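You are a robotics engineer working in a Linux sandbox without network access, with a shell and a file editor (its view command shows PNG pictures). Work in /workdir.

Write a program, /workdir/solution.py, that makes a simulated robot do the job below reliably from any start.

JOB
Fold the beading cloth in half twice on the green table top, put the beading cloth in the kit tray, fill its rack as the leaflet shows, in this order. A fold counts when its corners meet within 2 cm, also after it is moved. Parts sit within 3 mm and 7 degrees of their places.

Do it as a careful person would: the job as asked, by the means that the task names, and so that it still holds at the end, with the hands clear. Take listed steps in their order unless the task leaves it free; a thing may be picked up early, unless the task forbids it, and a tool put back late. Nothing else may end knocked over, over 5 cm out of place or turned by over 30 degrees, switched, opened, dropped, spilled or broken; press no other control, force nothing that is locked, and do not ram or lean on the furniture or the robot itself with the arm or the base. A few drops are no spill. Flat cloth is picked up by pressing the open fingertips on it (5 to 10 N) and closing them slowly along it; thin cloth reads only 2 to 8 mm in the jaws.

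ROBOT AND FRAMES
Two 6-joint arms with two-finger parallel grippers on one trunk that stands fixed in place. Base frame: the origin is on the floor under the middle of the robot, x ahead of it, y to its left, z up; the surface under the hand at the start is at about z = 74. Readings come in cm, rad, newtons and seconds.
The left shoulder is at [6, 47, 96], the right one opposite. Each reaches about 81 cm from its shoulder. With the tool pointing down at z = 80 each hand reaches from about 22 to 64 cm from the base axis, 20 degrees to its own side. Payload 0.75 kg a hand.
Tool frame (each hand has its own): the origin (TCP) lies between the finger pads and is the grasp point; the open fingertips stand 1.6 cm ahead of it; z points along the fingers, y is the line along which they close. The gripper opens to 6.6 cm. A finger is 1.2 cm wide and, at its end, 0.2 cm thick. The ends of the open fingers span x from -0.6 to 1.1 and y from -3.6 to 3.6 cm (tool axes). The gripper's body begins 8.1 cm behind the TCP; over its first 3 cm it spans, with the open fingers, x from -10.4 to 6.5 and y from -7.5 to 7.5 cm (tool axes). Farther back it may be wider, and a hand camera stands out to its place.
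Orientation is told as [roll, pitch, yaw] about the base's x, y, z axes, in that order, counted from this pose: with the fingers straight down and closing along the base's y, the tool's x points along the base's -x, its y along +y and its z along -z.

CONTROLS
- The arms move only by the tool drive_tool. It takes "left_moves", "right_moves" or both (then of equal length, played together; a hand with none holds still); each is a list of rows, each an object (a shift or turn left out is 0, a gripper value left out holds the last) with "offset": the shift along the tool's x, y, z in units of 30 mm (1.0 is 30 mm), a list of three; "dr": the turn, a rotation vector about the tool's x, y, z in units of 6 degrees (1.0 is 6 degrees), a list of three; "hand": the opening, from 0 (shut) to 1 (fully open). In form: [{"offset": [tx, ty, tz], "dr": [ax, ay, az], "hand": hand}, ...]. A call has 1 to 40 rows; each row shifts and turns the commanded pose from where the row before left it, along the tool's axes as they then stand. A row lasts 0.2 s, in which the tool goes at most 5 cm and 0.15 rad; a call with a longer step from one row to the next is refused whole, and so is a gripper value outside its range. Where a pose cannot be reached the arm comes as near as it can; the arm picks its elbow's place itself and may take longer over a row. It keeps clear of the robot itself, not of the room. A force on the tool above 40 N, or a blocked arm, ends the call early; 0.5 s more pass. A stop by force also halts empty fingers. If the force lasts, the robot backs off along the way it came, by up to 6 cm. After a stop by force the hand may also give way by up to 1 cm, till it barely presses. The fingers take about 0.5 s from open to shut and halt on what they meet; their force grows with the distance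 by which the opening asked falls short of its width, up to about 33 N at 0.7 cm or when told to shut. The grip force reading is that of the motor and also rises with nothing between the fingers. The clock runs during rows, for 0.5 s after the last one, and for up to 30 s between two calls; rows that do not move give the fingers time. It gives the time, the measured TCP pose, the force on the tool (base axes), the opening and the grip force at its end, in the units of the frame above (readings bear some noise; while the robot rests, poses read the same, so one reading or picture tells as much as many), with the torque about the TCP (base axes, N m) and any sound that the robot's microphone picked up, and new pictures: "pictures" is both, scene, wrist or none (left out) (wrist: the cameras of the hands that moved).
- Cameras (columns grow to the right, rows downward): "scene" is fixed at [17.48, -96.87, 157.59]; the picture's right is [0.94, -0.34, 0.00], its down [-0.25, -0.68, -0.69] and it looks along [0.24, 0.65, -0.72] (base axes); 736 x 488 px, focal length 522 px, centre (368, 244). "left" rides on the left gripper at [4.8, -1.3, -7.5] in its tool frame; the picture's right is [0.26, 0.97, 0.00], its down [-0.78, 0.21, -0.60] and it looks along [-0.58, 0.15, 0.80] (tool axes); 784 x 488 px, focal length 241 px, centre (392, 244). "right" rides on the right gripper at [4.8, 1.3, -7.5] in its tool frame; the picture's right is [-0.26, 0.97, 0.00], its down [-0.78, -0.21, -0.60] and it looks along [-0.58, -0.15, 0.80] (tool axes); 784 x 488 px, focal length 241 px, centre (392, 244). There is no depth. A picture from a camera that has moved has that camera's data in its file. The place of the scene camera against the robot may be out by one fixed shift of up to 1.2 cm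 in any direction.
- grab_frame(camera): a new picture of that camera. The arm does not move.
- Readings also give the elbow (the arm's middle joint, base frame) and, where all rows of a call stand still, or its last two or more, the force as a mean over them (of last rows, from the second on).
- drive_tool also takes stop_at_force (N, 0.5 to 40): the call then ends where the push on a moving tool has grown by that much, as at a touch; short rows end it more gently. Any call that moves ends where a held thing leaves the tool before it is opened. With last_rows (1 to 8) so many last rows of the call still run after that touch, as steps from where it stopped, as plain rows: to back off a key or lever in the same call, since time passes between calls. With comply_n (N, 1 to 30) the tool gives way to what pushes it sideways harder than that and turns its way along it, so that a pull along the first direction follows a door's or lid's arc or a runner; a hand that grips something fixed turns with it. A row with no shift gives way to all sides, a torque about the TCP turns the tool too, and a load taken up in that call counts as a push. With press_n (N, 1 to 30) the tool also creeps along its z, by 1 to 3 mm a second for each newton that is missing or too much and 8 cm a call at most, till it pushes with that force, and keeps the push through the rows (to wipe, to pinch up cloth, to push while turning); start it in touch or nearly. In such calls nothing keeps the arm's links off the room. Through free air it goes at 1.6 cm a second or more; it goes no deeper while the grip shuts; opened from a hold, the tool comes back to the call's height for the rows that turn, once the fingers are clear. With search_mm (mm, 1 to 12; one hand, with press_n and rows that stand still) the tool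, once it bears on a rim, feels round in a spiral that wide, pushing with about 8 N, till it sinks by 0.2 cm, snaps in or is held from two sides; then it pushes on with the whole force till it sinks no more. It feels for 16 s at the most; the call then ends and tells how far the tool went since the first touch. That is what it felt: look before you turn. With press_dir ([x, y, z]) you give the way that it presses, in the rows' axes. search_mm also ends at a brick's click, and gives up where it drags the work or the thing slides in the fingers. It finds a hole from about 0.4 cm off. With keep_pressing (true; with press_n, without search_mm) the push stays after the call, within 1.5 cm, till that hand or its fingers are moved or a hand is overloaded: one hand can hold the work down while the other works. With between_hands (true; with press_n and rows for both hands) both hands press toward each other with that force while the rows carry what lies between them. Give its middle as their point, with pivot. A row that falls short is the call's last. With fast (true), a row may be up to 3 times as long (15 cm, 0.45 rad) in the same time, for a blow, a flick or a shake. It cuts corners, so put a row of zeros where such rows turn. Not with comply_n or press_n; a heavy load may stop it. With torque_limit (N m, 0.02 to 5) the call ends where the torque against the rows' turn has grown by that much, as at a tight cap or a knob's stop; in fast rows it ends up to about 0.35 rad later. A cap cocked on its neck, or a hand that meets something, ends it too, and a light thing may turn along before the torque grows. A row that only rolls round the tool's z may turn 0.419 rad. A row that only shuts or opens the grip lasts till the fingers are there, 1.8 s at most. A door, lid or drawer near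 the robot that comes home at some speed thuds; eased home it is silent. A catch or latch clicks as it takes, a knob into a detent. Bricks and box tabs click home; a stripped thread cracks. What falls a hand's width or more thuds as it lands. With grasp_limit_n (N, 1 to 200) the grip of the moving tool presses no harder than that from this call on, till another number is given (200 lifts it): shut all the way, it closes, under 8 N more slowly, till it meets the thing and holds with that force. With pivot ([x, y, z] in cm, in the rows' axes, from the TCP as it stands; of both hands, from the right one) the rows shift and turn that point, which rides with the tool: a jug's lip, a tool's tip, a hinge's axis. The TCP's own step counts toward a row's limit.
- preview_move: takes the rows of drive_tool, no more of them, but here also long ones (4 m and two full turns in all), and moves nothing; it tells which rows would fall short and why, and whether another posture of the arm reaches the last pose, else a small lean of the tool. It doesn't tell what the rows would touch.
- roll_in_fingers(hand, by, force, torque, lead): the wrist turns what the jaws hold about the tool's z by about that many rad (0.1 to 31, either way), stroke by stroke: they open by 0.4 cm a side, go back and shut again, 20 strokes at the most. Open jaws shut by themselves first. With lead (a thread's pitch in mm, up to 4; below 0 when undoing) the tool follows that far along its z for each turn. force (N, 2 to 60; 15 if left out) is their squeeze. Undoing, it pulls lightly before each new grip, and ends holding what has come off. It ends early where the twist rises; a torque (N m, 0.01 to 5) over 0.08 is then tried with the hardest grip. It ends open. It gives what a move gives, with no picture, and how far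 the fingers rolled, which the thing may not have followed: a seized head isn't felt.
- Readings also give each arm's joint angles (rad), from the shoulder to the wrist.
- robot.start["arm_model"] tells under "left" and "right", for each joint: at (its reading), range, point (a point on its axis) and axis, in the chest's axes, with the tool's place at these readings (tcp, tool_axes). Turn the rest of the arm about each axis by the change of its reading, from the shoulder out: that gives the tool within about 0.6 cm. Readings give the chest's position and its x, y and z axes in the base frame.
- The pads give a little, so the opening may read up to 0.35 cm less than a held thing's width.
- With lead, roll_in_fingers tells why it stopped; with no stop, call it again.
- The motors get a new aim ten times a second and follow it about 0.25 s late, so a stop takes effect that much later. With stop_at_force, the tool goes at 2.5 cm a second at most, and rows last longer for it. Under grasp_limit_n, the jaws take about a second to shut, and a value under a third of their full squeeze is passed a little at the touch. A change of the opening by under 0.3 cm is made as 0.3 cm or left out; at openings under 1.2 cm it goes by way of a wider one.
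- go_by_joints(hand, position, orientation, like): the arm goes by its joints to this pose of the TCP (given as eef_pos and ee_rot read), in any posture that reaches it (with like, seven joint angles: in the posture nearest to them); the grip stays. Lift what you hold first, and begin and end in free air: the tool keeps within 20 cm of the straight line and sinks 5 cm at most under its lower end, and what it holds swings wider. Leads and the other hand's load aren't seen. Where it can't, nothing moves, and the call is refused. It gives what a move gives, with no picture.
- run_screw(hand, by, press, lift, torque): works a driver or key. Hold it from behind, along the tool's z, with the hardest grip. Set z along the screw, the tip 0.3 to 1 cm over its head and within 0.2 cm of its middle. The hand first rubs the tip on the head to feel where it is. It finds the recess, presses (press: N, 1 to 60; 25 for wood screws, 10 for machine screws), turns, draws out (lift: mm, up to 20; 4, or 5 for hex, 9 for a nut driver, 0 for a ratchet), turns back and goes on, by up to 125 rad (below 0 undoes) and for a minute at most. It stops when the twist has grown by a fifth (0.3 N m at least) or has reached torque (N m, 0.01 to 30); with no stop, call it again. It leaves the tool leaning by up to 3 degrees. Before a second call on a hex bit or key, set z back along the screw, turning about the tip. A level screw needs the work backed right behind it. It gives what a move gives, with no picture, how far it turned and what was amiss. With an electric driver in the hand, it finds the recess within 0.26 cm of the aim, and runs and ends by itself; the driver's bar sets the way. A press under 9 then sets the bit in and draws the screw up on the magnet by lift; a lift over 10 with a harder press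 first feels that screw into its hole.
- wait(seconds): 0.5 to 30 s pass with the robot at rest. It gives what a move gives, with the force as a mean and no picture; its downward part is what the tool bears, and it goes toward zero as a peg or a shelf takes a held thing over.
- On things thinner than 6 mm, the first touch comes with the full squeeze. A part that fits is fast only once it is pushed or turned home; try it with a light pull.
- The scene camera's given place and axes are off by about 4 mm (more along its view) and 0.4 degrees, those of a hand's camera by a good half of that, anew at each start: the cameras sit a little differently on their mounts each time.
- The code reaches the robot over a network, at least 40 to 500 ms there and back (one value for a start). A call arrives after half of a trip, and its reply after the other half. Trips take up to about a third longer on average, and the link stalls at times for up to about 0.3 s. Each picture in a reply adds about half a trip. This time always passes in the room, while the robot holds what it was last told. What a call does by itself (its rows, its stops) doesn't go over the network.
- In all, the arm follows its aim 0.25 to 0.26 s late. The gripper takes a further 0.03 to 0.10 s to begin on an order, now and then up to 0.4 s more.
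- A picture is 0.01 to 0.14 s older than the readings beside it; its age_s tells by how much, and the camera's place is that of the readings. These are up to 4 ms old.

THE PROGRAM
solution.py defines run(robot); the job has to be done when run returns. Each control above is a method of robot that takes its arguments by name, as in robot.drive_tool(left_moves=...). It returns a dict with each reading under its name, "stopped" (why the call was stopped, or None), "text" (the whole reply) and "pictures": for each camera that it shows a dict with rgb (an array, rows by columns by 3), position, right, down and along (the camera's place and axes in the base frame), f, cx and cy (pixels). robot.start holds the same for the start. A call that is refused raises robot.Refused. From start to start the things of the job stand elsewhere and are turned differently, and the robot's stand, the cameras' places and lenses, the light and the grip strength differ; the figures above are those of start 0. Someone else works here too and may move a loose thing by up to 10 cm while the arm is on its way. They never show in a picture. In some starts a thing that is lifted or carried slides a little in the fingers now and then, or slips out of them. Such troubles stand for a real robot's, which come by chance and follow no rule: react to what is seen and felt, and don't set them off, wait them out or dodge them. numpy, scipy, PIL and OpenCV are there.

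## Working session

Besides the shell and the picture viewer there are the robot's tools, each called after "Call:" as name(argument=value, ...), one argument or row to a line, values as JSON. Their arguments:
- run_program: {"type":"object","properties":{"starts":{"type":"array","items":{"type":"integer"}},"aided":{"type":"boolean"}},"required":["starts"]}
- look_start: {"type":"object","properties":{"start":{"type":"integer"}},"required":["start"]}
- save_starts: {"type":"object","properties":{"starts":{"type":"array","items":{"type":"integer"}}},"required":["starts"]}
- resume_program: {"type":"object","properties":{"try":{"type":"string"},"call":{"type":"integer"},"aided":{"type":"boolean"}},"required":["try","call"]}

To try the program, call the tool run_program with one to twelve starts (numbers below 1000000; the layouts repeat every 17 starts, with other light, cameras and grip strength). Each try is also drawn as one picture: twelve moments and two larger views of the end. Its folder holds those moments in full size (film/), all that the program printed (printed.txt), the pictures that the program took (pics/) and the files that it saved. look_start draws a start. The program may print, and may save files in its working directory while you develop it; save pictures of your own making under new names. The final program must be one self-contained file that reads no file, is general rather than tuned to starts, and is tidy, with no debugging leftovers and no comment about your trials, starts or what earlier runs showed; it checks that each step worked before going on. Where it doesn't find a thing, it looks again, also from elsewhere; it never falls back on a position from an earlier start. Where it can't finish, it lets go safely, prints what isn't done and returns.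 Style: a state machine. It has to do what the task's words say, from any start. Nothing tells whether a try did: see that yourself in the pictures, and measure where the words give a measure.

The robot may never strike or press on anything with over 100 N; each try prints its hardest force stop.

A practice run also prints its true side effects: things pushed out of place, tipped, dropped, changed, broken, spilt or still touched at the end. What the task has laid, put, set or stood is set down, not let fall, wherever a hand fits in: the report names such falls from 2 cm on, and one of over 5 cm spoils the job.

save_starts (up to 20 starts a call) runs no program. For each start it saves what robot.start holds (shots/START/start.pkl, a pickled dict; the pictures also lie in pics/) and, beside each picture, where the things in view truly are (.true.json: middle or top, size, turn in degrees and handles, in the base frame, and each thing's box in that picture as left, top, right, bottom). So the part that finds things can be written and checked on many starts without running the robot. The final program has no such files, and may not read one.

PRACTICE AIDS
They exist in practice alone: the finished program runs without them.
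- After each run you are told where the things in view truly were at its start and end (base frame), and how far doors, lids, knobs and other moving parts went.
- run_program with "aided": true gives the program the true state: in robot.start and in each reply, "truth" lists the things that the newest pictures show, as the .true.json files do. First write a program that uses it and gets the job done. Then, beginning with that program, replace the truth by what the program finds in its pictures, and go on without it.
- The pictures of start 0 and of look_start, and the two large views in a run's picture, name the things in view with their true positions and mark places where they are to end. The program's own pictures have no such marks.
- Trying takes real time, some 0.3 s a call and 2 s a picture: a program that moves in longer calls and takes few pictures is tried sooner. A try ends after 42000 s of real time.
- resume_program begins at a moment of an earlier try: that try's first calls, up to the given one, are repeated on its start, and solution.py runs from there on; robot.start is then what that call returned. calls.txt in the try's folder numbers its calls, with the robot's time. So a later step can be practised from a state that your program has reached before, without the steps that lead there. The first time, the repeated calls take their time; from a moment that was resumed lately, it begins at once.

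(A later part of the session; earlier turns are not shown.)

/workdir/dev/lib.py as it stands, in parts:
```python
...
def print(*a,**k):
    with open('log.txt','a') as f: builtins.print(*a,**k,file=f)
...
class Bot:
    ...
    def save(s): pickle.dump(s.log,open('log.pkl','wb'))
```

```bash
cd /workdir; cp solution.py x_057.py; cp final_054.py solution.py; for s in 9301 9209; do echo == $s; awk '/STATE SECOND_FOLD/{f=1} /STATE (MAKE|STOW)/{exit} f' runs/057_start$s/log.txt | grep -v "view \|held\|found\|settle\|STATE INS" | sed 's/ w[0-9]* / /; s/press_n press_dir/P/' | cut -c1-150 | head -48; done
```

```text
== 9301
STATE SECOND_FOLD 
  [14] t37.5 n6 l [30.85 28.46 95.65] 0.42 F-0.1 T0.01 o4.2 g0.1 r [ 38.02 -14.74  83.  ] 0.07 F2.5 T0.05 o4.21 g0.1 
  [15] t38.3 n1 r [ 38.11 -14.86  79.66] 2.18 F1.5 T0.09 o4.81 g0.1 
  [16] t39.9 n5 r [ 38.1  -14.95  76.43] 2.62 F2.6 T0.01 o4.81 g0.1 
  [17] t41.5 n5 r [ 38.29 -15.01  76.81] 2.15 F1.5 T0.10 o4.81 g0.1 
  [18] t42.9 n4 r [ 38.38 -14.93  75.87] 2.35 F17.8 T0.56 o4.86 g0.7 P 
  [19] t44.6 n6 r [ 38.38 -14.94  75.86] 2.16 F14.4 T0.03 o4.84 g0.6 P comply_n 
  [20] t48.6 n17 r [ 38.97 -12.88  75.95] 2.17 F14.4 T-0.04 o0.29 g27.9 P 
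  [21] t52.0 n14 r [ 38.58 -13.58  75.96] 3.32 F8.9 T0.24 o5.52 g0.0 P 
  [22] t53.6 n5 r [ 37.8  -15.47  81.53] 0.30 F-4.1 T-0.09 o5.64 g0.0 
  [23] t55.8 n8 l [33.49 10.04 92.3 ] 0.90 F-2.0 T0.10 o4.2 g0.1 r [ 34.42 -11.51  93.09] 0.09 F-4.0 T-0.13 o4.24 g0.0 pictures 
CLOTH 1 [16.81 32.72] 15.9 16.5 497 [36.59 -0.03 74.3 ] [36.9  -0.66 74.3 ] [1 1 1 1]
look1 TRUE [[28.1, 16.3, 74.2], [29.3, -16.1, 74.2], [30.0, -16.8, 74.1], [28.9, 15.5, 74.1]] 75.4 0.52
STATE SECOND_FOLD 
  [24] t58.0 n6 l [31.21 28.72 95.46] 0.40 F0.7 T-0.01 o4.2 g0.1 r [ 38.86 -13.29  84.87] 1.19 F4.0 T0.03 o4.24 g0.0 
  [25] t59.3 n1 r [ 39.   -13.08  81.32] 3.79 F2.8 T0.14 o4.84 g0.0 
  [26] t60.9 n5 r [ 39.11 -13.13  78.37] 3.83 F2.5 T0.05 o4.84 g0.0 
  [27] t62.5 n5 r [ 38.59 -14.06  76.95] 2.52 F3.1 T0.10 o4.84 g0.1 
  [28] t64.0 n5 r [ 38.42 -14.28  76.85] 2.15 F2.0 T0.10 o4.84 g0.1 
  [29] t65.4 n4 r [ 38.47 -14.21  75.88] 2.39 F20.2 T0.64 o4.89 g1.4 P 
  [30] t67.2 n6 r [ 38.46 -14.22  75.88] 2.17 F14.9 T0.20 o4.88 g1.1 P comply_n 
  [31] t71.2 n17 r [ 39.06 -12.41  75.95] 2.30 F13.0 T-0.13 o1.06 g26.3 P 
  [32] t73.0 n6 r [ 39.14 -12.24  75.93] 2.19 F13.5 T0.01 o1.06 g25.7 P 
  [33] t76.4 n14 r [ 38.77 -12.75  75.95] 3.27 F7.9 T0.27 o5.49 g0.1 P 
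  [34] t78.0 n5 r [ 38.15 -14.58  81.55] 0.37 F-4.0 T-0.05 o5.62 g0.0 
  [35] t80.2 n8 l [33.16 10.94 92.58] 0.77 F-1.4 T0.10 o4.2 g0.0 r [ 34.05 -11.05  93.07] -0.25 F-3.5 T-0.13 o4.12 g0.0 pictures 
CLOTH 1 [16.82 32.9 ] 15.9 16.6 495 [36.8  -0.11 74.3 ] [36.59 -0.03 74.3 ] [1 1 1 1]
look1 TRUE [[28.0, 16.1, 74.2], [29.8, -16.3, 74.2], [30.5, -16.9, 74.1], [28.7, 15.3, 74.1]] 75.4 0.53
STATE SECOND_FOLD 
  [36] t82.4 n6 l [30.83 28.7  95.34] 0.62 F1.0 T-0.02 o4.2 g0.0 r [ 39.36 -13.45  84.63] 0.99 F2.1 T0.06 o4.12 g0.0 
  [37] t83.7 n1 r [ 39.6  -13.33  81.24] 3.77 F2.5 T0.15 o4.81 g0.0 
  [38] t85.3 n5 r [ 39.49 -13.05  78.29] 3.78 F1.5 T0.06 o4.81 g0.0 
  [39] t86.9 n5 r [ 39.03 -13.83  77.02] 2.29 F2.3 T0.12 o4.81 g0.1 
  [40] t88.4 n4 r [ 39.03 -13.84  75.94] 2.41 F17.7 T0.59 o4.86 g1.1 P 
  [41] t90.2 n6 r [ 39.02 -13.84  75.94] 2.19 F14.7 T0.02 o4.84 g0.8 P comply_n 
  [42] t94.2 n17 r [ 39.69 -12.15  76.03] 2.02 F14.2 T-0.02 o0.7 g22.9 P 
  [43] t96.0 n6 r [ 39.69 -12.13  76.03] 2.02 F14.6 T0.03 o0.7 g23.5 P 
  [44] t99.4 n14 r [ 39.38 -12.71  76.03] 2.88 F9.5 T0.34 o5.47 g0.2 P 
  [45] t101.0 n5 r [ 38.7  -14.53  81.55] 0.27 F-3.9 T-0.10 o5.58 g0.0 
  [46] t103.2 n8 l [33.66 10.52 92.38] 0.78 F-0.8 T0.05 o4.2 g0.0 r [ 34.08 -10.57  92.88] -0.46 F-4.3 T-0.11 o4.19 g0.0 pictures 
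CLOTH 1 [16.81 32.73] 15.9 17.2 493 [36.64  0.06 74.3 ] [36.8  -0.11 74.3 ] [1 1 1 1]
look1 TRUE [[27.7, 16.1, 74.2], [30.1, -16.2, 74.2], [30.5, -16.7, 74.1], [28.5, 15.4, 74.1]] 75.4 0.52
STATE SECOND_FOLD 
  [47] t105.3 n6 l [30.93 28.51 95.45] 0.47 F-0.1 T0.02 o4.2 g0.0 r [ 39.5  -12.74  84.64] 0.97 F2.2 T0.11 o4.19 g0.0 
  [48] t106.6 n1 r [ 39.65 -12.68  81.41] 3.41 F2.6 T0.12 o4.79 g0.0 
  [49] t108.2 n5 r [ 39.57 -12.73  78.63] 3.42 F2.9 T0.16 o4.79 g0.0 
  [50] t109.7 n5 r [ 39.1  -13.55  76.84] 2.60 F2.5 T0.08 o4.79 g0.2 
  [51] t111.2 n4 r [ 39.08 -13.55  75.94] 2.60 F19.9 T0.66 o4.83 g1.8 P 
== 9209
STATE SECOND_FOLD 
  [15] t44.9 n8 l [30.95 28.47 95.35] 0.40 F-0.7 T-0.06 o4.21 g0.1 r [ 38.04 -20.76  83.04] -0.25 F3.3 T-0.00 o4.21 g0.1 
  [16] t46.0 n1 r [ 37.93 -21.02  79.69] 2.06 F2.3 T0.06 o4.81 g0.1 
  [17] t48.0 n5 r [ 37.92 -20.85  76.6 ] 2.37 F2.2 T0.08 o4.81 g0.1 
  [18] t49.9 n5 r [ 38.09 -21.01  76.88] 2.06 F1.9 T0.10 o4.81 g0.1 
  [19] t51.6 n4 r [ 38.1  -21.01  75.6 ] 2.56 F19.1 T0.67 o4.84 g0.4 P 
  [20] t53.7 n6 r [ 38.19 -20.93  75.58] 1.66 F16.9 T-0.26 o4.79 g0.1 P comply_n 
  [21] t58.0 n17 r [ 38.62 -19.28  75.67] 1.54 F13.6 T0.05 o0.88 g3.9 P 
  [22] t60.0 n6 r [ 38.63 -19.26  75.67] 1.38 F13.2 T-0.09 o0.88 g4.4 P 
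  [23] t63.7 n14 r [ 38.48 -19.89  75.67] 2.80 F9.4 T0.34 o5.53 g0.1 P 
  [24] t65.4 n4 r [ 37.68 -21.6   81.64] 0.20 F-4.4 T-0.09 o5.6 g0.1 
  [25] t68.3 n10 l [33.73  4.3  92.31] 0.52 F-1.7 T0.11 o4.21 g0.1 r [ 34.05 -17.21  93.05] -0.17 F-4.7 T-0.10 o4.36 g0.0 pictures 
CLOTH 1 [16.79 32.82] 16.0 16.3 498 [36.79 -6.6  74.3 ] [36.81 -6.63 74.3 ] [1 1 1 1]
look1 TRUE [[28.9, 9.7, 74.2], [29.3, -22.6, 74.2], [29.7, -23.3, 74.1], [29.3, 8.9, 74.1]] 75.4 0.54
STATE SECOND_FOLD 
  [26] t71.4 n8 l [31.14 28.76 95.58] 0.02 F0.6 T0.00 o4.21 g0.1 r [ 38.85 -19.91  84.63] 1.46 F2.1 T0.06 o4.36 g0.0 
  [27] t73.0 n1 r [ 39.05 -19.77  81.13] 3.76 F1.9 T0.07 o4.75 g0.0 
  [28] t74.9 n5 r [ 38.97 -19.85  78.23] 3.66 F3.3 T0.08 o4.75 g0.0 
  [29] t76.8 n5 r [ 38.23 -20.6   76.95] 2.56 F2.7 T0.07 o4.75 g0.0 
  [30] t78.4 n4 r [ 38.24 -20.61  75.61] 2.52 F19.0 T0.67 o4.79 g0.9 P 
  [31] t80.5 n6 r [ 38.26 -20.61  75.59] 2.06 F18.0 T-0.07 o4.79 g0.8 P comply_n 
  [32] t84.9 n17 r [ 38.76 -18.95  75.67] 1.56 F14.7 T0.01 o0.27 g32.5 P 
  [33] t88.5 n14 r [ 38.58 -19.56  75.64] 2.80 F8.8 T0.33 o5.47 g0.1 P 
  [34] t90.3 n4 r [ 37.99 -21.3   81.37] 0.24 F-4.9 T-0.06 o5.58 g0.1 
  [35] t93.2 n10 l [33.92  3.99 92.59] 0.61 F-2.4 T0.10 o4.21 g0.1 r [ 33.76 -17.35  93.23] -0.08 F-4.6 T-0.09 o4.18 g0.0 pictures 
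CLOTH 1 [16.73 32.61] 16.1 16.6 497 [36.57 -6.25 74.3 ] [36.79 -6.6  74.3 ] [1 1 1 1]
look1 TRUE [[28.7, 9.9, 74.3], [29.3, -22.4, 74.3], [29.8, -23.0, 74.1], [29.1, 9.2, 74.1]] 75.5 0.53
STATE SECOND_FOLD 
  [36] t96.3 n8 l [31.12 28.76 95.65] 0.18 F1.3 T-0.09 o4.21 g0.0 r [ 38.54 -19.72  84.89] 1.32 F3.0 T0.07 o4.18 g0.1 
  [37] t97.9 n1 r [ 38.49 -19.68  81.48] 3.32 F3.4 T0.07 o4.79 g0.1 
  [38] t99.7 n5 r [ 38.52 -19.62  78.64] 3.83 F2.2 T0.08 o4.79 g0.0 
  [39] t101.7 n5 r [ 38.19 -20.07  76.81] 2.11 F2.8 T0.09 o4.79 g0.0 
  [40] t103.4 n4 r [ 38.23 -20.08  75.63] 2.25 F18.6 T0.47 o4.81 g0.2 P 
  [41] t105.5 n6 r [ 38.23 -20.08  75.62] 2.08 F16.6 T0.03 o4.79 g0.2 P comply_n 
  [42] t109.8 n17 r [ 38.84 -18.28  75.69] 1.94 F13.7 T0.08 o0.97 g31.7 P 
  [43] t112.0 n6 r [ 38.86 -18.24  75.68] 1.90 F14.3 T0.06 o0.97 g31.8 P 
  [44] t115.7 n14 r [ 38.62 -18.66  75.73] 3.21 F10.4 T0.32 o5.51 g0.0 P 
  [45] t117.4 n4 r [ 37.98 -20.64  81.6 ] 0.67 F-4.8 T-0.13 o5.62 g0.0 
  [46] t120.3 n10 l [33.46  4.71 92.28] 0.47 F-1.3 T0.09 o4.21 g0.1 r [ 33.65 -16.85  92.91] -0.40 F-5.0 T-0.10 o4.21 g0.0 pictures 
CLOTH 1 [16.75 32.62] 16.2 16.9 492 [36.57 -5.84 74.3 ] [36.57 -6.25 74.3 ] [1 1 1 1]
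look1 TRUE [[28.5, 10.2, 74.3], [29.7, -22.2, 74.3], [30.0, -22.7, 74.1], [28.9, 9.5, 74.1]] 75.5 0.53
STATE SECOND_FOLD 
  [47] t123.3 n8 l [31.22 28.88 95.71] 0.20 F1.2 T0.03 o4.21 g0.1 r [ 38.83 -18.78  84.79] 0.94 F2.7 T0.07 o4.21 g0.1 
  [48] t124.4 n1 r [ 39.01 -18.94  81.42] 3.29 F3.5 T0.03 o4.81 g0.1 
  [49] t126.3 n5 r [ 39.   -18.81  78.38] 3.21 F3.3 T0.08 o4.81 g0.1 
  [50] t128.2 n5 r [ 38.52 -19.62  76.78] 2.74 F2.3 T0.12 o4.81 g0.0 
  [51] t129.9 n4 r [ 38.55 -19.62  75.62] 2.85 F22.3 T0.80 o4.84 g1.0 P 
  [52] t132.0 n6 r [ 38.55 -19.67  75.59] 1.91 F16.8 T-0.18 o4.84 g1.4 P comply_n 
```

```bash
cd /workdir && cmp solution.py final_054.py && echo same && ls && wc -l solution.py src/* && diff -r src src_ctx13
```

```text
same
F.pkl
__pycache__
build.py
chk.py
count
crop.py
cs.py
dev
e1.py
e10.py
e11.py
e12.py
e13.py
e14.py
e15.py
e16.py
e17.py
e18.py
e19.py
e2.py
e20.py
e21.py
e22.py
e23.py
e24.py
e25.py
e26.py
e27.py
e28.py
e29.py
e3.py
e4.py
e5.py
e6.py
e7.py
e8.py
e9.py
ed.py
f1.py
f2.npy
final_052.py
final_054.py
g.sh
greens.pkl
last.sh
lg.sh
lint.py
modes.pkl
mont.py
pick.py
pics
poses.pkl
runs
s2.py
sc.py
shots
smoke.py
solution.py
src
src_ctx10
src_ctx11
src_ctx12
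src_ctx13
src_ctx7
src_ctx9
start0
summ.py
t1.py
t10.py
t11.py
t12.py
t13.py
t14.py
t15.py
t16.py
t17.py
t18.py
t19.py
t2.py
t20.py
t21.py
t22.py
t23.py
t24.py
t25.py
t26.py
t27.py
t28.py
t29.py
t3.py
t30.py
t31.py
t32.py
t33.py
t34.py
t35.py
t36.py
t37.py
t38.py
t4.py
t40.py
t41.py
t42.py
t43.py
t44.py
t45.py
t46.py
t47.py
t48.py
t49.py
t5.py
t50.py
t51.py
t52.py
t53.py
t54.py
t55.py
t56.py
t57.py
t58.py
t59.py
t6.py
t60.py
t61.py
t62.py
t63.py
t64.py
t65.py
t66.py
t67.py
t68.py
t7.py
t70.py
t71.py
t8.py
t9.py
tab.py
v
vv.py
white.pkl
world.pkl
x_057.py
x_lift.py
x_read.py
  1940 solution.py
   215 src/a_base.py
   175 src/b_view.py
   236 src/c_world.py
   193 src/d_rig.py
    87 src/e_cloth.py
   266 src/f_parts.py
   303 src/g_fold.py
   314 src/h_handle.py
   225 src/i_job.py
  3954 total
diff -r src/g_fold.py src_ctx13/g_fold.py
179,198c179,180
<         rows = self.closing("right", width, inward)  # the inner finger stays put
<         rig.press({"right": rows}, 12)
<         if rig.opening("right") > 0.5:
<             rig.press({"right": [{"dr": row["dr"]} for row in rows[:6]]}, 12)
<         if 0.15 <= rig.opening("right") <= 0.6 and not self.test():
<             return bite
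<         self.unpinch(inward, width + 0.8)  # the lower layer would slip out of a thick bunch
<         return None
< 
<     def test(self):
<         return False
< 
<     def unpinch(self, inward, width):
<         """Move the right hand's outer finger back out, so that the edge lies flat again, and lift the hand."""
<         rig = self.rig
<         widths = np.linspace(max(rig.opening("right"), 1.2), width, 12)
<         step = rig.row_axes("right", -inward * (width - rig.opening("right")) / 2) / len(widths) / 3
<         rig.press({"right": [{"hand": float(w / JAW), "offset": step.tolist()} for w in widths] + [{}] * 2}, 6)
<         p, R = rig.pose("right")
<         rig.move({"right": [(p + UP * 8, R)]}, step=2.0)
---
>         rig.press({"right": self.closing("right", width, inward)}, 12)  # the inner finger stays put
>         return bite if rig.opening("right") >= 0.15 else None
220a203
>             self.let_go()
```

```bash
cd /workdir && cat src_ctx13/g_fold.py
```

```text
class Folder:
    """The moves that fold the cloth and lay it in the tray."""

    HALF = 16.2
    # The first fold's crease, as (distance from the hems, height[, opening]): laid down, then let go.
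    LAY = ((5.5, 9.6), (9.0, 5.8), (12.0, 2.8), (14.5, 1.4))
    LET_GO = ((15.4, 1.4, 1.5), (16.6, 1.8, 3.0), (17.4, 3.0, 4.2), (17.4, 8.0, 4.2))

    def __init__(self, rig):
        self.rig, self.world = rig, rig.world

    def look(self, centre, folds):
        """The cloth and the right hand's view, from where a cloth with so many folds shows best."""
        centre = at_height(centre, TABLE_Z)
        if folds == 2:
            above = reaching("right", centre - AHEAD * 0.5 + UP * 18, attitude(0.26), AHEAD)
            views = self.rig.look({"right": [(*above, JAW)], **self.aside("left")})
            z = float(self.world.floor(centre)) + 0.8
            return Cloth([views["right"]], centre, z, span=26), views["right"]
        back, apart, height, yaw, jaw = ((16.0, 17.0, 25.0, 0.3, 0.0), (3.0, 10.5, 19.0, 0.0, 4.2))[folds]
        spots = {side: centre + [-back, apart * SIGN[side], height - TIP] for side in SIDES}
        views = self.rig.look({side: [(*reaching(side, spot, attitude(yaw * SIGN[side]), AHEAD, 58.5), jaw)]
                               for side, spot in spots.items()})
        return Cloth(views.values(), centre, TABLE_Z + 0.1 + 0.2 * folds, span=36), views["right"]

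    def aside(self, side):
        return {side: [PARKED[side]]} if norm(self.rig.pose(side)[0] - PARKED[side][0]) > 6 else {}

    def closing(self, side, start, shift=np.zeros(3), pace=0.33, creep=0.083, still=6):
        """Rows that shut the jaws slowly; the hand moves along shift as far as each finger does."""
        widths = np.linspace(start, 1.15, int((start - 1.15) / pace) + 1)
        along = self.rig.row_axes(side, shift) / 3
        steps = [(w, (widths[0] - widths[1]) / 2) for w in widths[1:]] + [(0.0, creep)] * still
        return [{"hand": float(w / JAW), "offset": (along * d).tolist(), "dr": [0, 0, 0.1 * (-1) ** i]}
                for i, (w, d) in enumerate(steps)]

    def slide(self, side, shift, pace):
        count = int(norm(shift) / pace) + 1
        return [{"offset": (self.rig.row_axes(side, shift) / count / 3).tolist()}] * count + [{}]

    def let_go(self):
        """Open the right hand's fingers where they are and lift them clear."""
        p, R = self.rig.pose("right")
        self.rig.move({"right": [(p, R, 4.2), (p, R, 4.2), (p + UP * 8, R)]}, step=2.0)

    def drag(self, side, spot, shift):
        """Draw the cloth along the table under a hand's shut fingertips."""
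        rig, outward, out = self.rig, LEFT * SIGN[side], heading(spot - shoulder(side))
        R = attitude(out + SIGN[side] * np.pi / 2, np.radians(16), out)
        p, R = reaching(side, at_height(spot, TABLE_Z), R, toward(out + np.pi / 2), 55.0)
        rig.move({side: [(p + UP * 12 + outward * 4, R, 0.0), (p + UP * 5, R), (p + UP * 2.2, R)],
                  OTHER[side]: [PARKED[OTHER[side]]] * 3}, rest=1)
        rig.press({side: 6}, 4)
        rig.press({side: self.slide(side, shift, 1.0)}, 4)
        p, R = rig.pose(side)
        rig.move({side: [(p + UP * 4, R), (p + UP * 13 + outward * 4, R), PARKED[side]]}, step=2.8)

    def flatten(self, cloth):
        """Pull a tuck out of the open cloth by a corner of its shorter side: the near one, if the table leaves room."""
        side = max(SIDES, key=cloth.tucked)
        near, inward = SIDES.index(side), -SIGN[side] * cloth.left
        spot, pull = cloth.corners[near] + (cloth.ahead + inward) * 3.5, min(cloth.tucked(side) + 2.0, 7.0)
        room = into_frame(self.world.table, spot)[0] + TABLE_HALF[0] - 1.0
        if room > 3.5:
            self.drag(side, spot, -cloth.ahead * min(pull, room))
        else:
            self.drag(side, cloth.corners[3 - near] - cloth.ahead * 7.0 + inward * 3.5, cloth.ahead * pull)

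    # The first fold: both hands lift the middle line, and the halves hang down alike.

    def aim_at_middle(self, cloth):
        """Poses for pinching both ends of the middle line, each found by the hand's own camera."""
        spots = {side: cloth.rim(cloth.centre, SIGN[side] * cloth.left) - SIGN[side] * cloth.left * 1.8 for side in SIDES}
        yaws, insets = {"left": -np.pi, "right": 0.0}, {"left": 1.3, "right": 1.6}

        def poses(z, most):
            line = unit(spots["left"] - spots["right"])
            return {side: reaching(side, at_height(spots[side], z), attitude(yaws[side] + heading(line)),
                                   np.cross(line, UP), most) for side in SIDES}

        for _ in range(4):
            views = self.rig.look({side: [pose] for side, pose in poses(TABLE_Z + 12, 58.0).items()}, jaw=4.2, rest=1)
            line, middle, steady = unit(spots["left"] - spots["right"]), (spots["left"] + spots["right"]) / 2, True
            for side, view in views.items():
                seen = Cloth([view], middle, span=30)
                ends = np.argsort(-SIGN[side] * seen.corners @ line)[:2]
                a, b = seen.corners[ends]
                if abs(norm(b - a) - CLOTH_SIDE) > 4:
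                    return None
                out = np.cross(UP, unit(b - a))
                out *= np.sign(out @ line) * SIGN[side]
                spot = seen.rim((a + b) / 2 - out * 4, out) - out * insets[side]
                steady &= norm(spot - spots[side]) < (2.5 if seen.sure[ends].all() else 0.5)
                spots[side] = spot
                dbg("own", side, a, b, seen.sure[ends], spot)  #DBG
            if steady:
                break
        return poses(TABLE_Z + 0.2, 58.5)

    def gather(self, grips):
        """Press the open fingertips on the cloth and shut them; returns whether both hands have its middle."""
        rig = self.rig
        rig.settle({side: (p + UP * 0.9, R) for side, (p, R) in grips.items()}, within=0.25, tries=3)
        rig.press(dict.fromkeys(SIDES, 5), 6)
        rig.press(dict.fromkeys(SIDES, 6), 8, comply_n=1)
        for _ in range(3):
            rows = {side: self.closing(side, max(rig.opening(side), 1.5), still=4) for side in SIDES}
            if not rig.press(rows, 6, pictures="wrist"):
                break
        return all(rig.opening(side) >= 0.15 and self.evenly_gathered(side) for side in SIDES)

    def evenly_gathered(self, side):
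        """Whether both hems lie as far from the shut fingers as one plain pleat in the middle leaves them."""
        view = self.rig.view(side, learn=False)  # the pressing arm is bent
        p, R = view.tool
        band = level_grid((-2.0, -20.0), (3.0, 20.0), 0.1, TABLE_Z + 0.1)
        fingers = (*(p + R[:, 2] * TIP)[:2], heading(R[:, 1]) - np.pi / 2)
        cloth, seen = view.from_above(view.is_cloth(), from_frame(fingers, band))
        hems = band[0, ((cloth > 0.5) & seen).sum(axis=0) > 3, 1]
        dbg("EVEN", side, len(hems) and "%.1f %.1f" % (np.ptp(hems), hems.min() + hems.max()))  #DBG
        return len(hems) > 0 and np.ptp(hems) > CLOTH_SIDE - 5.0 and abs(hems.min() + hems.max()) < 1.3

    def spread(self):
        """Undo the pleat: open the fingers while they press on the cloth, then lift them."""
        self.rig.press({side: [{"hand": w} for w in np.linspace(0.2, 1.0, 14).tolist()] + [{}] * 2 for side in SIDES}, 6)
        self.rig.move({side: [(p + UP * 8, R)] for side in SIDES for p, R in [self.rig.pose(side)]}, step=2.0)

    def first_fold(self, cloth):
        """Fold the cloth toward the robot; returns where its middle should be now, or None."""
        rig, world = self.rig, self.world
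        grips = self.aim_at_middle(cloth)
        if not grips:
            return None
        if not self.gather(grips):
            self.spread()
            return None
        tips = {side: at_height(rig.tip(side), TABLE_Z) for side in SIDES}
        middle, line = (tips["left"] + tips["right"]) / 2, unit(tips["left"] - tips["right"])
        half = norm(tips["left"] - middle) - 0.2
        square = turn(UP * wrap(np.pi / 2 - heading(line), np.pi))

        beside_tray = world.tray[1] + TRAY_HALF + 17.5
        y = min(-4.5, max(middle[1], beside_tray)) if beside_tray < -4.5 else max(beside_tray, -2.0)
        edge = from_frame(world.table, [-TABLE_HALF[0], into_frame(world.table, [25.0, y, 0.0])[1], 0.0])[0]
        hem = np.array([max(29.0, edge + 4.5), y, TABLE_Z])
        start = max(21.0, edge - 3.5) - hem[0]
        overhang = hem[0] + start < edge - 2.5  # the hems then come onto the table over its edge

        def lifted(side, z):
            return reaching(side, middle + SIGN[side] * half * line + UP * z, grips[side][1], line, 58.0)

        def crease(side, x, z, *jaw):
            return (*reaching(side, hem + [x, SIGN[side] * half, z], square @ grips[side][1], LEFT), *jaw)

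        heights = (20.0, 20.0, 20.0, 17.0, 12.5 if overhang else 15.6)
        rig.move({side: [lifted(side, 12), lifted(side, 20)] + [crease(side, start, z) for z in heights]
                  for side in SIDES}, step=2.8, rest=2)
        rig.catch_up(*SIDES)
        rig.move({side: [crease(side, *step) for step in ((2.0, 12.2 if overhang else 13.0), *self.LAY)]
                  for side in SIDES}, step=1.8, rest=1)
        rig.move({side: [crease(side, *step) for step in self.LET_GO] for side in SIDES}, step=1.2)
        rig.move({side: [(hem + [10, 14 * SIGN[side], 14], attitude(-SIGN[side] * 0.8))] for side in SIDES})
        return hem + AHEAD * self.HALF / 2

    # The second fold: the right hand lays the strip's right end on its left end.

    def nip(self, edge, inward):
        """Take both layers at an edge; returns how far inside it they are held, or None."""
        rig, width = self.rig, 4.8
        R = attitude(heading(inward) - np.pi / 2, np.radians(2.5), heading(inward))
        p = at_height(edge + inward * (width / 2 - 0.7), TABLE_Z + 0.15) - R[:, 2] * TIP
        rig.move({"right": [(p + UP * 4, R)]}, jaw=width)
        rig.settle({"right": (p + UP * 1.1, R)}, within=0.2, tries=3)
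        rig.press({"right": 4}, 12)
        rig.press({"right": 6}, 12, comply_n=1)
        bite = (rig.tip("right") - edge) @ inward + width / 2
        rig.press({"right": self.closing("right", width, inward)}, 12)  # the inner finger stays put
        return bite if rig.opening("right") >= 0.15 else None

    @staticmethod
    def low(spot, z, R, *jaw):
        """A pose of the right hand whose lower fingertip is z above a spot."""
        p, Q = reaching("right", spot + UP * z, R, np.cross(R[:, 1], UP))
        return (p + UP * abs(Q[2, 1]) * sum(jaw) / 2, Q, *jaw)

    def second_fold(self, strip, view):
        """Fold the strip to the left; returns where its middle should be now, or None."""
        rig, along = self.rig, 9.2  # the grip's distance from the hems
        left = unit(strip.corners[0] - strip.corners[1])
        ahead = np.cross(left, UP)
        R = attitude(heading(ahead))

        def strip_in(view, z):
            return Cloth([view], strip.centre, TABLE_Z + z, span=28)

        near = strip_in(view, 0.2)
        edge = near.rim(near.corners[1] + ahead * along + left * 5, -left)
        rig.move({"left": [PARKED["left"]], "right": [(edge + left * 1.7 + UP * 9, R)]})
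        bite = self.nip(edge, left)
        if bite is None:
            self.let_go()
            return None

        # A strip whose left end is out of reach is drawn to the right as it is lifted.
        held = at_height(rig.tip("right"), TABLE_Z)
        draw = max(0.0, held[1] + CLOTH_SIDE - bite - max(self.world.tray[1] + TRAY_HALF + 17.5, 0.0))
        arc = ((1, 4), (4 - draw / 2, 9), (7 - draw, 12), (12 - draw, 13))
        view = rig.look({"right": [self.low(held + left * y, z, R) for y, z in arc]}, step=2.0)["right"]
        far = at_height(strip_in(view, 0.3).corners[3], TABLE_Z)
        corner = far - ahead * self.HALF
        left = unit(left - ahead * np.clip(-(corner - held + ahead * along) @ ahead / 26, -0.2, 0.2))
        ahead = np.cross(left, UP)
        R = attitude(heading(ahead))
        goal = corner + ahead * (along - 0.6) - left * (bite - 0.3)
        view = rig.look({"right": [self.low(goal - left * 8, 9, R)]}, step=2.0, rest=1)["right"]
        corner = np.array([far[0] - self.HALF, strip_in(view, 0.25).rim(far - AHEAD * 12.5 - LEFT * 4, LEFT)[1], TABLE_Z])
        lean = abs(self.low(goal, 1.7, R)[1][2, 1])  # a leaning hand leaves the hem farther left and nearer the robot
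        goal = corner + ahead * (along - 0.05 + 1.1 * lean) - left * (bite - 0.6 + min(2.8 * lean, 0.5))
        for short, z in ((2.5, 4.0), (0.9, 2.4), (0.0, 1.7)):  # each step makes up for the lag of the one before
            rig.catch_up("right")
            rig.move({"right": [self.low(goal - left * short, z, R)]}, step=1.5, rest=1)
        dbg("LAID", rig.tip("right") - goal, np.degrees(turn_between(self.low(goal, 1.7, R)[1], rig.pose("right")[1])), "bite %.2f" % bite)  #DBG
        release = ((0.6, 1.7, 1.5), (1.8, 1.8, 3.5), (1.8, 1.8, 3.5), (2.5, 8.0, 3.5))
        rig.move({"right": [self.low(goal + left * y, z, R, jaw) for y, z, jaw in release]}, step=1.2)
        return corner + (AHEAD - LEFT) * self.HALF / 2

    def smooth(self, packet, ear):
        """Stroke the near or the far corner out with the shut fingers."""
        R, corner = attitude(heading(packet.ahead)), at_height(packet.corners[0], TABLE_Z)
        middle, outward = corner + packet.ahead * self.HALF / 2, packet.ahead * (1 if ear == "far" else -1)
        way = [self.low(middle + outward * x - packet.left * y, z, R, 0.0) for x, y, z in
               ((-1.6, 8.5, 7.0), (-1.6, 8.5, 1.8), (4.9, 2.0, 1.8), (9.9, -2.0, 2.4), (9.9, -2.0, 8.0))]
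        self.rig.move({"right": way[:2]}, step=2.5, rest=1)
        self.rig.catch_up("right")
        self.rig.move({"right": way[2:]}, step=1.5)

    # Stowing: one finger slides under the crease, so that the layers keep their places.

    def lack_of_room(self, packet):
        """How much too close to the tray the packet lies for the hand to get under it."""
        return self.world.tray[1] + TRAY_HALF + 16 - packet.rim(packet.centre, -packet.left)[1]

    def draw_away(self, packet):
        """Draw the packet away from the tray under the left fingertips; returns its new middle."""
        shift = LEFT * (self.lack_of_room(packet) + 1.2)
        self.drag("left", packet.rim(packet.centre, -packet.left) + packet.left * 10.5, shift)
        return packet.centre + shift

    @staticmethod
    def leaning(spot, z, yaw, lean, *jaw):
        R = attitude(yaw, lean, yaw + np.pi / 2)
        return (spot + UP * z - R[:, 2] * TIP, R, *jaw)

    def stow(self, packet):
        """Carry the packet into the tray; returns where its middle should be now, or None."""
        rig, tray = self.rig, self.world.tray
        lean, width, bite, left = np.radians(40), 4.0, 3.2, packet.left
        crease, yaw = at_height(packet.rim(packet.centre, -left), TABLE_Z), heading(packet.ahead)
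        p, R = self.leaning(crease - left, 0.0, yaw, lean)
        p = p + R[:, 1] * width / 2
        rig.move({"right": [(p + UP * 9, R), (p + UP * 4, R)]}, jaw=width)
        rig.settle({"right": (p + UP * 0.9, R)}, within=0.25, tries=2)
        rig.press({"right": 5}, 4)
        rig.press({"right": self.slide("right", left * (1 + bite - width * np.cos(lean)), 0.4)}, 4)
        rig.press({"right": self.closing("right", width, left * np.cos(lean) - UP * np.sin(lean), 0.31, 0.05)}, 4)
        p, R = rig.pose("right")
        rig.move({"right": [(p + UP, R), (p + UP * 2.2, R)]}, step=1.0, rest=2)
        if rig.opening("right") < 0.15:
            self.let_go()
            return None

        held, across = at_height(rig.tip("right"), TABLE_Z), toward(tray[2] + np.pi / 2)
        goal = from_frame(tray, [WELL[0], -6.2, TABLE_Z])
        gate = from_frame(tray, [WELL[0] + 0.5, 10.8, TABLE_Z])
        swing = np.clip(wrap(heading(gate - held) + np.pi / 2), -0.6, 0.6)
        rig.move({"right": [self.leaning(held, 4, yaw, lean), self.leaning(0.6 * held + 0.4 * gate, 7, 0.6 * swing, lean),
                            self.leaning(gate, 7, 0.4 * swing, lean)]}, step=2.0, rest=1)
        rig.move({"right": [self.leaning(goal + across * y, z, tray[2], lean) for y, z in ((10, 6.5), (4, 5.0))]},
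                 step=2.0, rest=1)
        rig.catch_up("right")
        rig.move({"right": [self.leaning(goal, 2.1, tray[2], 0.4)]}, step=1.5, rest=1)
        release = ((0.1, 2.0, 1.6), (0.4, 2.2, 3.4), (1.4, 4.0, 3.8), (2.5, 9.0, 3.8))
        rig.move({"right": [self.leaning(goal - across * y, z, tray[2], 0.4, jaw) for y, z, jaw in release]}, step=1.2)
        return from_frame(tray, [*WELL, TABLE_Z])
```

```bash
cd /workdir && ls runs | tail -40; ls runs/054* | head -40; cat mont.py | head -40
```

```text
052_start9020
052_start9021
053_start9101
053_start9105
053_start9106
053_start9108
053_start9118
053_start9122
053_start9123
053_start9125
053_start9139
053_start9140
053_start9156
053_start9173
054_start9209
054_start9210
054_start9211
054_start9212
054_start9213
054_start9214
054_start9215
054_start9216
054_start9217
054_start9218
054_start9219
054_start9220
055_start9209
056_start9216
057_start9209
057_start9226
057_start9301
057_start9302
057_start9303
057_start9305
057_start9307
057_start9309
057_start9310
057_start9312
057_start9313
057_start9315
runs/054_start9209:
calls.txt
film
film.png
pics
printed.txt
solution.py

runs/054_start9210:
calls.txt
film
film.png
pics
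printed.txt
solution.py

runs/054_start9211:
calls.txt
film
film.png
pics
printed.txt
solution.py

runs/054_start9212:
calls.txt
film
film.png
pics
printed.txt
solution.py

runs/054_start9213:
calls.txt
film
film.png
pics
printed.txt
solution.py

import sys
from PIL import Image, ImageDraw
# mont.py out cols scale files...
out,cols,sc=sys.argv[1],int(sys.argv[2]),float(sys.argv[3]); fs=sys.argv[4:]
ims=[Image.open(f).convert('RGB') for f in fs]
w=int(max(i.width for i in ims)*sc); h=int(max(i.height for i in ims)*sc)
M=Image.new('RGB',(w*cols,h*((len(ims)+cols-1)//cols)))
for k,(i,f) in enumerate(zip(ims,fs)):
    i=i.resize((int(i.width*sc),int(i.height*sc)),Image.LANCZOS)
    d=ImageDraw.Draw(i); t='/'.join(f.split('/')[-3:]).replace('pics/','').replace('film/','')[-34:]; d.rectangle((0,0,6*len(t)+4,12),fill=(0,0,0)); d.text((2,0),t,fill=(255,255,0))
    M.paste(i,((k%cols)*w,(k//cols)*h))
M.save(out)
```

```bash
cd /workdir && cat src_ctx13/i_job.py
```

```text
# ------------------------------------------------------------------ the job

class State(Enum):
    CALIBRATE = auto()
    FIND_TRAY = auto()
    INSPECT_CLOTH = auto()
    FLATTEN = auto()
    FIRST_FOLD = auto()
    SECOND_FOLD = auto()
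    SMOOTH = auto()
    MAKE_ROOM = auto()
    STOW = auto()
    NEXT_PART = auto()
    SEARCH = auto()
    PICK = auto()
    SET_DOWN = auto()
    SEAT = auto()
    CHECK_RACK = auto()
    RECOVER = auto()
    FINISH = auto()


class Job:
    """The state machine: each state is the method of its name and returns the next state."""

    TRIES = {State.INSPECT_CLOTH: 36, State.FLATTEN: 10, State.NEXT_PART: 30, State.PICK: 14, State.RECOVER: 8}

    def __init__(self, robot):
        self.robot, self.rig = robot, Rig(robot)
        self.world, self.folder, self.handler = self.rig.world, Folder(self.rig), Handler(self.rig)
        self.cloth = self.view = None  # the cloth as last seen, and the right hand's view of it
        self.centre, self.folds = None, 0  # where the cloth is expected, and with how many folds
        self.folded = self.stowed = False
        self.part = None  # the name of the part whose turn it is
        self.tries = Counter()

    def run(self):
        state = State.CALIBRATE
        try:
            while state is not State.FINISH:
                dbg("STATE", state.name, self.part or "")  #DBG
                self.tries[state, self.part] += 1
                if self.tries[state, self.part] > self.TRIES.get(state, 6):
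                    raise Trouble(f"the step '{state.name.lower().replace('_', ' ')}' keeps failing")
                try:
                    state = getattr(self, state.name.lower())()
                except (Interrupted, self.robot.Refused) as event:
                    dbg("EVENT", event)  #DBG
                    state = State.RECOVER
        except Trouble as trouble:
            print(f"Stopping: {trouble}.")
        self.finish()

    def calibrate(self):
        rig, world = self.rig, self.world
        rig.drive({side: [{"hand": 1.0}] for side in SIDES}, pictures="both")
        for side in SIDES:
            shot = View(rig.reply["pictures"][side]), rig.opening(side)
            world.mount[side] = mounted_camera(side, fit_mount(side, [shot]))
        if not world.find_table([View(rig.reply["pictures"]["scene"])] + [rig.view(side) for side in SIDES]):
            rig.move({side: [PARKED[side]] for side in SIDES})
            return State.CALIBRATE
        return State.FIND_TRAY

    def find_tray(self):
        rig, world = self.rig, self.world
        views = [rig.view(side) for side in SIDES if side in rig.reply["pictures"] and not world.tray_found]
        x, y = ((28, -27), (22, -38), (34, -16))[(self.tries[State.FIND_TRAY, self.part] - 1) % 3]
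        world.tray_found = False
        views += rig.look({"left": self.handler.way_to("left", np.array([33.0, 20.0, 96.0]), attitude(-0.3)),
                           "right": self.handler.way_to("right", np.array([x, y, 96.0]), attitude(0))}).values()
        before = world.state, world.spread, world.rest
        for pose in world.search_tray(views):
            world.state, world.spread, world.rest = (item.copy() for item in before)
            world.set_tray(pose)
            if rig.view("right").tray_share > 0.35:
                break
        else:
            world.state, world.spread, world.rest = before
            world.tray_found = False
            return State.FIND_TRAY
        dbg("table", world.table, "tray", world.tray)  #DBG
        if self.centre is None:
            self.cloth = Cloth(views, at_height(world.table, 0.0) - AHEAD * 8)
            self.centre = self.cloth.centre
            if self.cloth.folds == 0 and not self.tries[State.FIRST_FOLD, None]:
                return State.FIRST_FOLD
        return State.NEXT_PART if self.stowed else State.INSPECT_CLOTH

    def inspect_cloth(self):
        """Look at the cloth and choose the step that it needs next."""
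        cloth, self.view = self.folder.look(self.centre, self.folds)
        dbg("CLOTH", cloth.folds, cloth.size, "%.1f %.1f" % tuple(map(cloth.tucked, SIDES)), round(cloth.area), cloth.centre, self.centre, cloth.sure * 1); corners(self.rig, f"look{self.folds}")  #DBG
        if cloth.area < 100:
            self.centre = None
            return State.FIND_TRAY
        expected = cloth.folds == self.folds and norm((cloth.centre - self.centre)[:2]) < 4
        self.cloth, self.centre = cloth, cloth.centre
        if not expected:
            self.folds = cloth.folds if cloth.folds is not None else int(np.argmin(abs(cloth.area - np.array([1000, 520, 260]))))
            return State.INSPECT_CLOTH
        if cloth.folds == 0 and max(map(cloth.tucked, SIDES)) > 2.0:
            return State.FLATTEN
        if cloth.folds < 2:
            return (State.FIRST_FOLD, State.SECOND_FOLD)[cloth.folds]
        if self.world.in_tray(cloth.corners).all():
            self.folded &= cloth.neat
            self.stowed = self.view.tray_share > 0.3 or self.tries[State.FIND_TRAY, None] > 3
            return State.NEXT_PART if self.stowed else State.FIND_TRAY
        self.folded = cloth.neat
        if cloth.ear(self.view) and self.tries[State.SMOOTH, None] < 3:
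            return State.SMOOTH
        return State.MAKE_ROOM if self.folder.lack_of_room(cloth) > 1.5 else State.STOW

    def expect(self, centre, folds):
        """After a move with the cloth: where to look for it and for how many folds."""
        if centre is not None:
            self.centre, self.folds = centre, folds
        return State.INSPECT_CLOTH

    def flatten(self):
        self.folder.flatten(self.cloth)
        return State.INSPECT_CLOTH

    def first_fold(self):
        return self.expect(self.folder.first_fold(self.cloth), 1)

    def second_fold(self):
        return self.expect(self.folder.second_fold(self.cloth, self.view), 2)

    def smooth(self):
        self.folder.smooth(self.cloth, self.cloth.ear(self.view))
        return State.INSPECT_CLOTH

    def make_room(self):
        return self.expect(self.folder.draw_away(self.cloth), 2)

    def stow(self):
        return self.expect(self.folder.stow(self.cloth), 2)

    def holder(self):
        return next((side for side in SIDES if self.rig.held[side]), None)

    def next_part(self):
        """Choose the leaflet's next part and the step that it needs."""
        self.part = next((name for name in SEATS if name not in self.world.filled), None)
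        side = self.holder()
        if side:
            straight = self.rig.held[side].axis[2] < -0.9
            return State.SEAT if side == "right" and straight else State.SET_DOWN
        if self.part is None:
            return State.CHECK_RACK
        return State.PICK if self.part in self.handler.known else State.SEARCH

    def search(self):
        return State.PICK if self.handler.search(self.part) else State.CHECK_RACK

    def pick(self):
        self.handler.pick(self.part)
        return State.NEXT_PART

    def set_down(self):
        self.handler.set_down(self.holder())
        return State.NEXT_PART

    def seat(self):
        handler, name = self.handler, self.rig.held["right"].name
        if not handler.over_rack():
            return State.FIND_TRAY
        if not handler.insert():
            return State.NEXT_PART
        self.world.filled.add(name)
        return State.NEXT_PART if handler.sits(name, handler.release("right")) else State.CHECK_RACK

    def check_rack(self):
        """Count anew what sits in the rack."""
        handler, thought = self.handler, self.world.filled
        view = handler.view_of_rack()
        if view.tray_share < 0.35:
            return State.FIND_TRAY
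        seen = {name for name in SEATS if handler.sits(name, view)}
        self.world.filled = seen | {name for name in thought - seen if handler.sits(name, handler.view_of_seat(name))}
        return State.FINISH if len(self.world.filled) == len(SEATS) else State.NEXT_PART

    def recover(self):
        """After a cut-short move: free the hands from the cloth, lift them and look anew."""
        rig = self.rig
        for side in SIDES:
            if not self.stowed:
                rig.jaws(side, 4.2)
            rig.catch_up(side)
            rig.drive(rig.rows({side: [self.handler.raised(side, *rig.pose(side))]}, step=2.0))
            rig.untangle(side)
        if not self.world.tray_found:
            return State.FIND_TRAY if self.world.table_found else State.CALIBRATE
        return State.NEXT_PART if self.stowed else State.INSPECT_CLOTH

    def finish(self):
        """Set down what is held, clear the hands away and tell what is not done."""
        rig = self.rig
        try:
            if self.holder():
                self.handler.set_down(self.holder())
            rig.move({side: self.handler.way_to(side, *PARKED[side], JAW) for side in SIDES})
        except (Trouble, Interrupted, self.robot.Refused) as event:
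            print(f"The hands could not be cleared away: {event}.")
        steps = {"fold the cloth twice with its corners together": self.folded, "put the cloth in the tray": self.stowed,
                 **{f"put the {name} in the rack": name in self.world.filled for name in SEATS}}
        undone = [step for step, done in steps.items() if not done]
        print("Not done: " + ", ".join(undone) + "." if undone else "The job is done.")
        dbg("UNDONE", undone)  #DBG


def run(robot):
    Job(robot).run()
def corners(rig, tag=""):  #DBG
    for t in [t for t in (rig.truth or []) if t["name"] == "beading cloth"][:1]:  #DBG
        dbg(tag, "TRUE", t["own_corners"], t["top_z"], t["lies_open"])  #DBG
def run(robot):  #DBG
    try:  #DBG
        Job(robot).run()  #DBG
    except Exception:  #DBG
        import traceback; dbg("CRASH", traceback.format_exc()[-700:].replace("\n", " | "))  #DBG
```

```bash
cd /workdir && ls runs/054_start9211/film; python3 - <<'E'
from PIL import Image
import glob
for f in sorted(glob.glob('runs/054_start9211/film/*'))[-3:]+['runs/054_start9211/film.png']:
    print(f, Image.open(f).size)
E
for s in $(seq 9209 9220); do echo $s $(cat runs/054_start$s/printed.txt | tail -2) $(wc -l < runs/054_start$s/calls.txt); done; ls runs/054_start9211/pics | tail -5
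```

```text
00_0s.png
01_22s.png
02_47s.png
03_77s.png
04_98s.png
05_126s.png
06_162s.png
07_206s.png
08_257s.png
09_339s.png
10_427s.png
11_518s.png
runs/054_start9211/film/09_339s.png (640, 400)
runs/054_start9211/film/10_427s.png (640, 400)
runs/054_start9211/film/11_518s.png (640, 400)
runs/054_start9211/film.png (1280, 1000)
9209 Stopping: the step 'inspect cloth' keeps failing. Not done: fold the cloth twice with its corners together, put the cloth in the tray, put the red tube in the rack, put the green tube in the rack, put the blue tube in the rack, put the needle case in the rack, put the purple bobbin in the rack, put the black bobbin in the rack, put the wax in the rack. 61
9210 The job is done. 242
9211 The job is done. 243
9212 The job is done. 237
9213 The job is done. 239
9214 The job is done. 266
9215 The job is done. 239
9216 The job is done. 242
9217 The job is done. 239
9218 The job is done. 235
9219 The job is done. 246
9220 The job is done. 313
280_right.png
285_right.json
285_right.png
286_right.json
286_right.png
```

```bash
cd /workdir && python3 - <<'E'
from PIL import Image, ImageDraw
ims=[]
for s in range(9210,9221):
    im=Image.open(f'runs/054_start{s}/film.png').convert('RGB')
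    ims.append((s,im))
print(ims[0][1].size)
ims[1][1].save('v/one.png')
E
```

```text
(1280, 1000)
```

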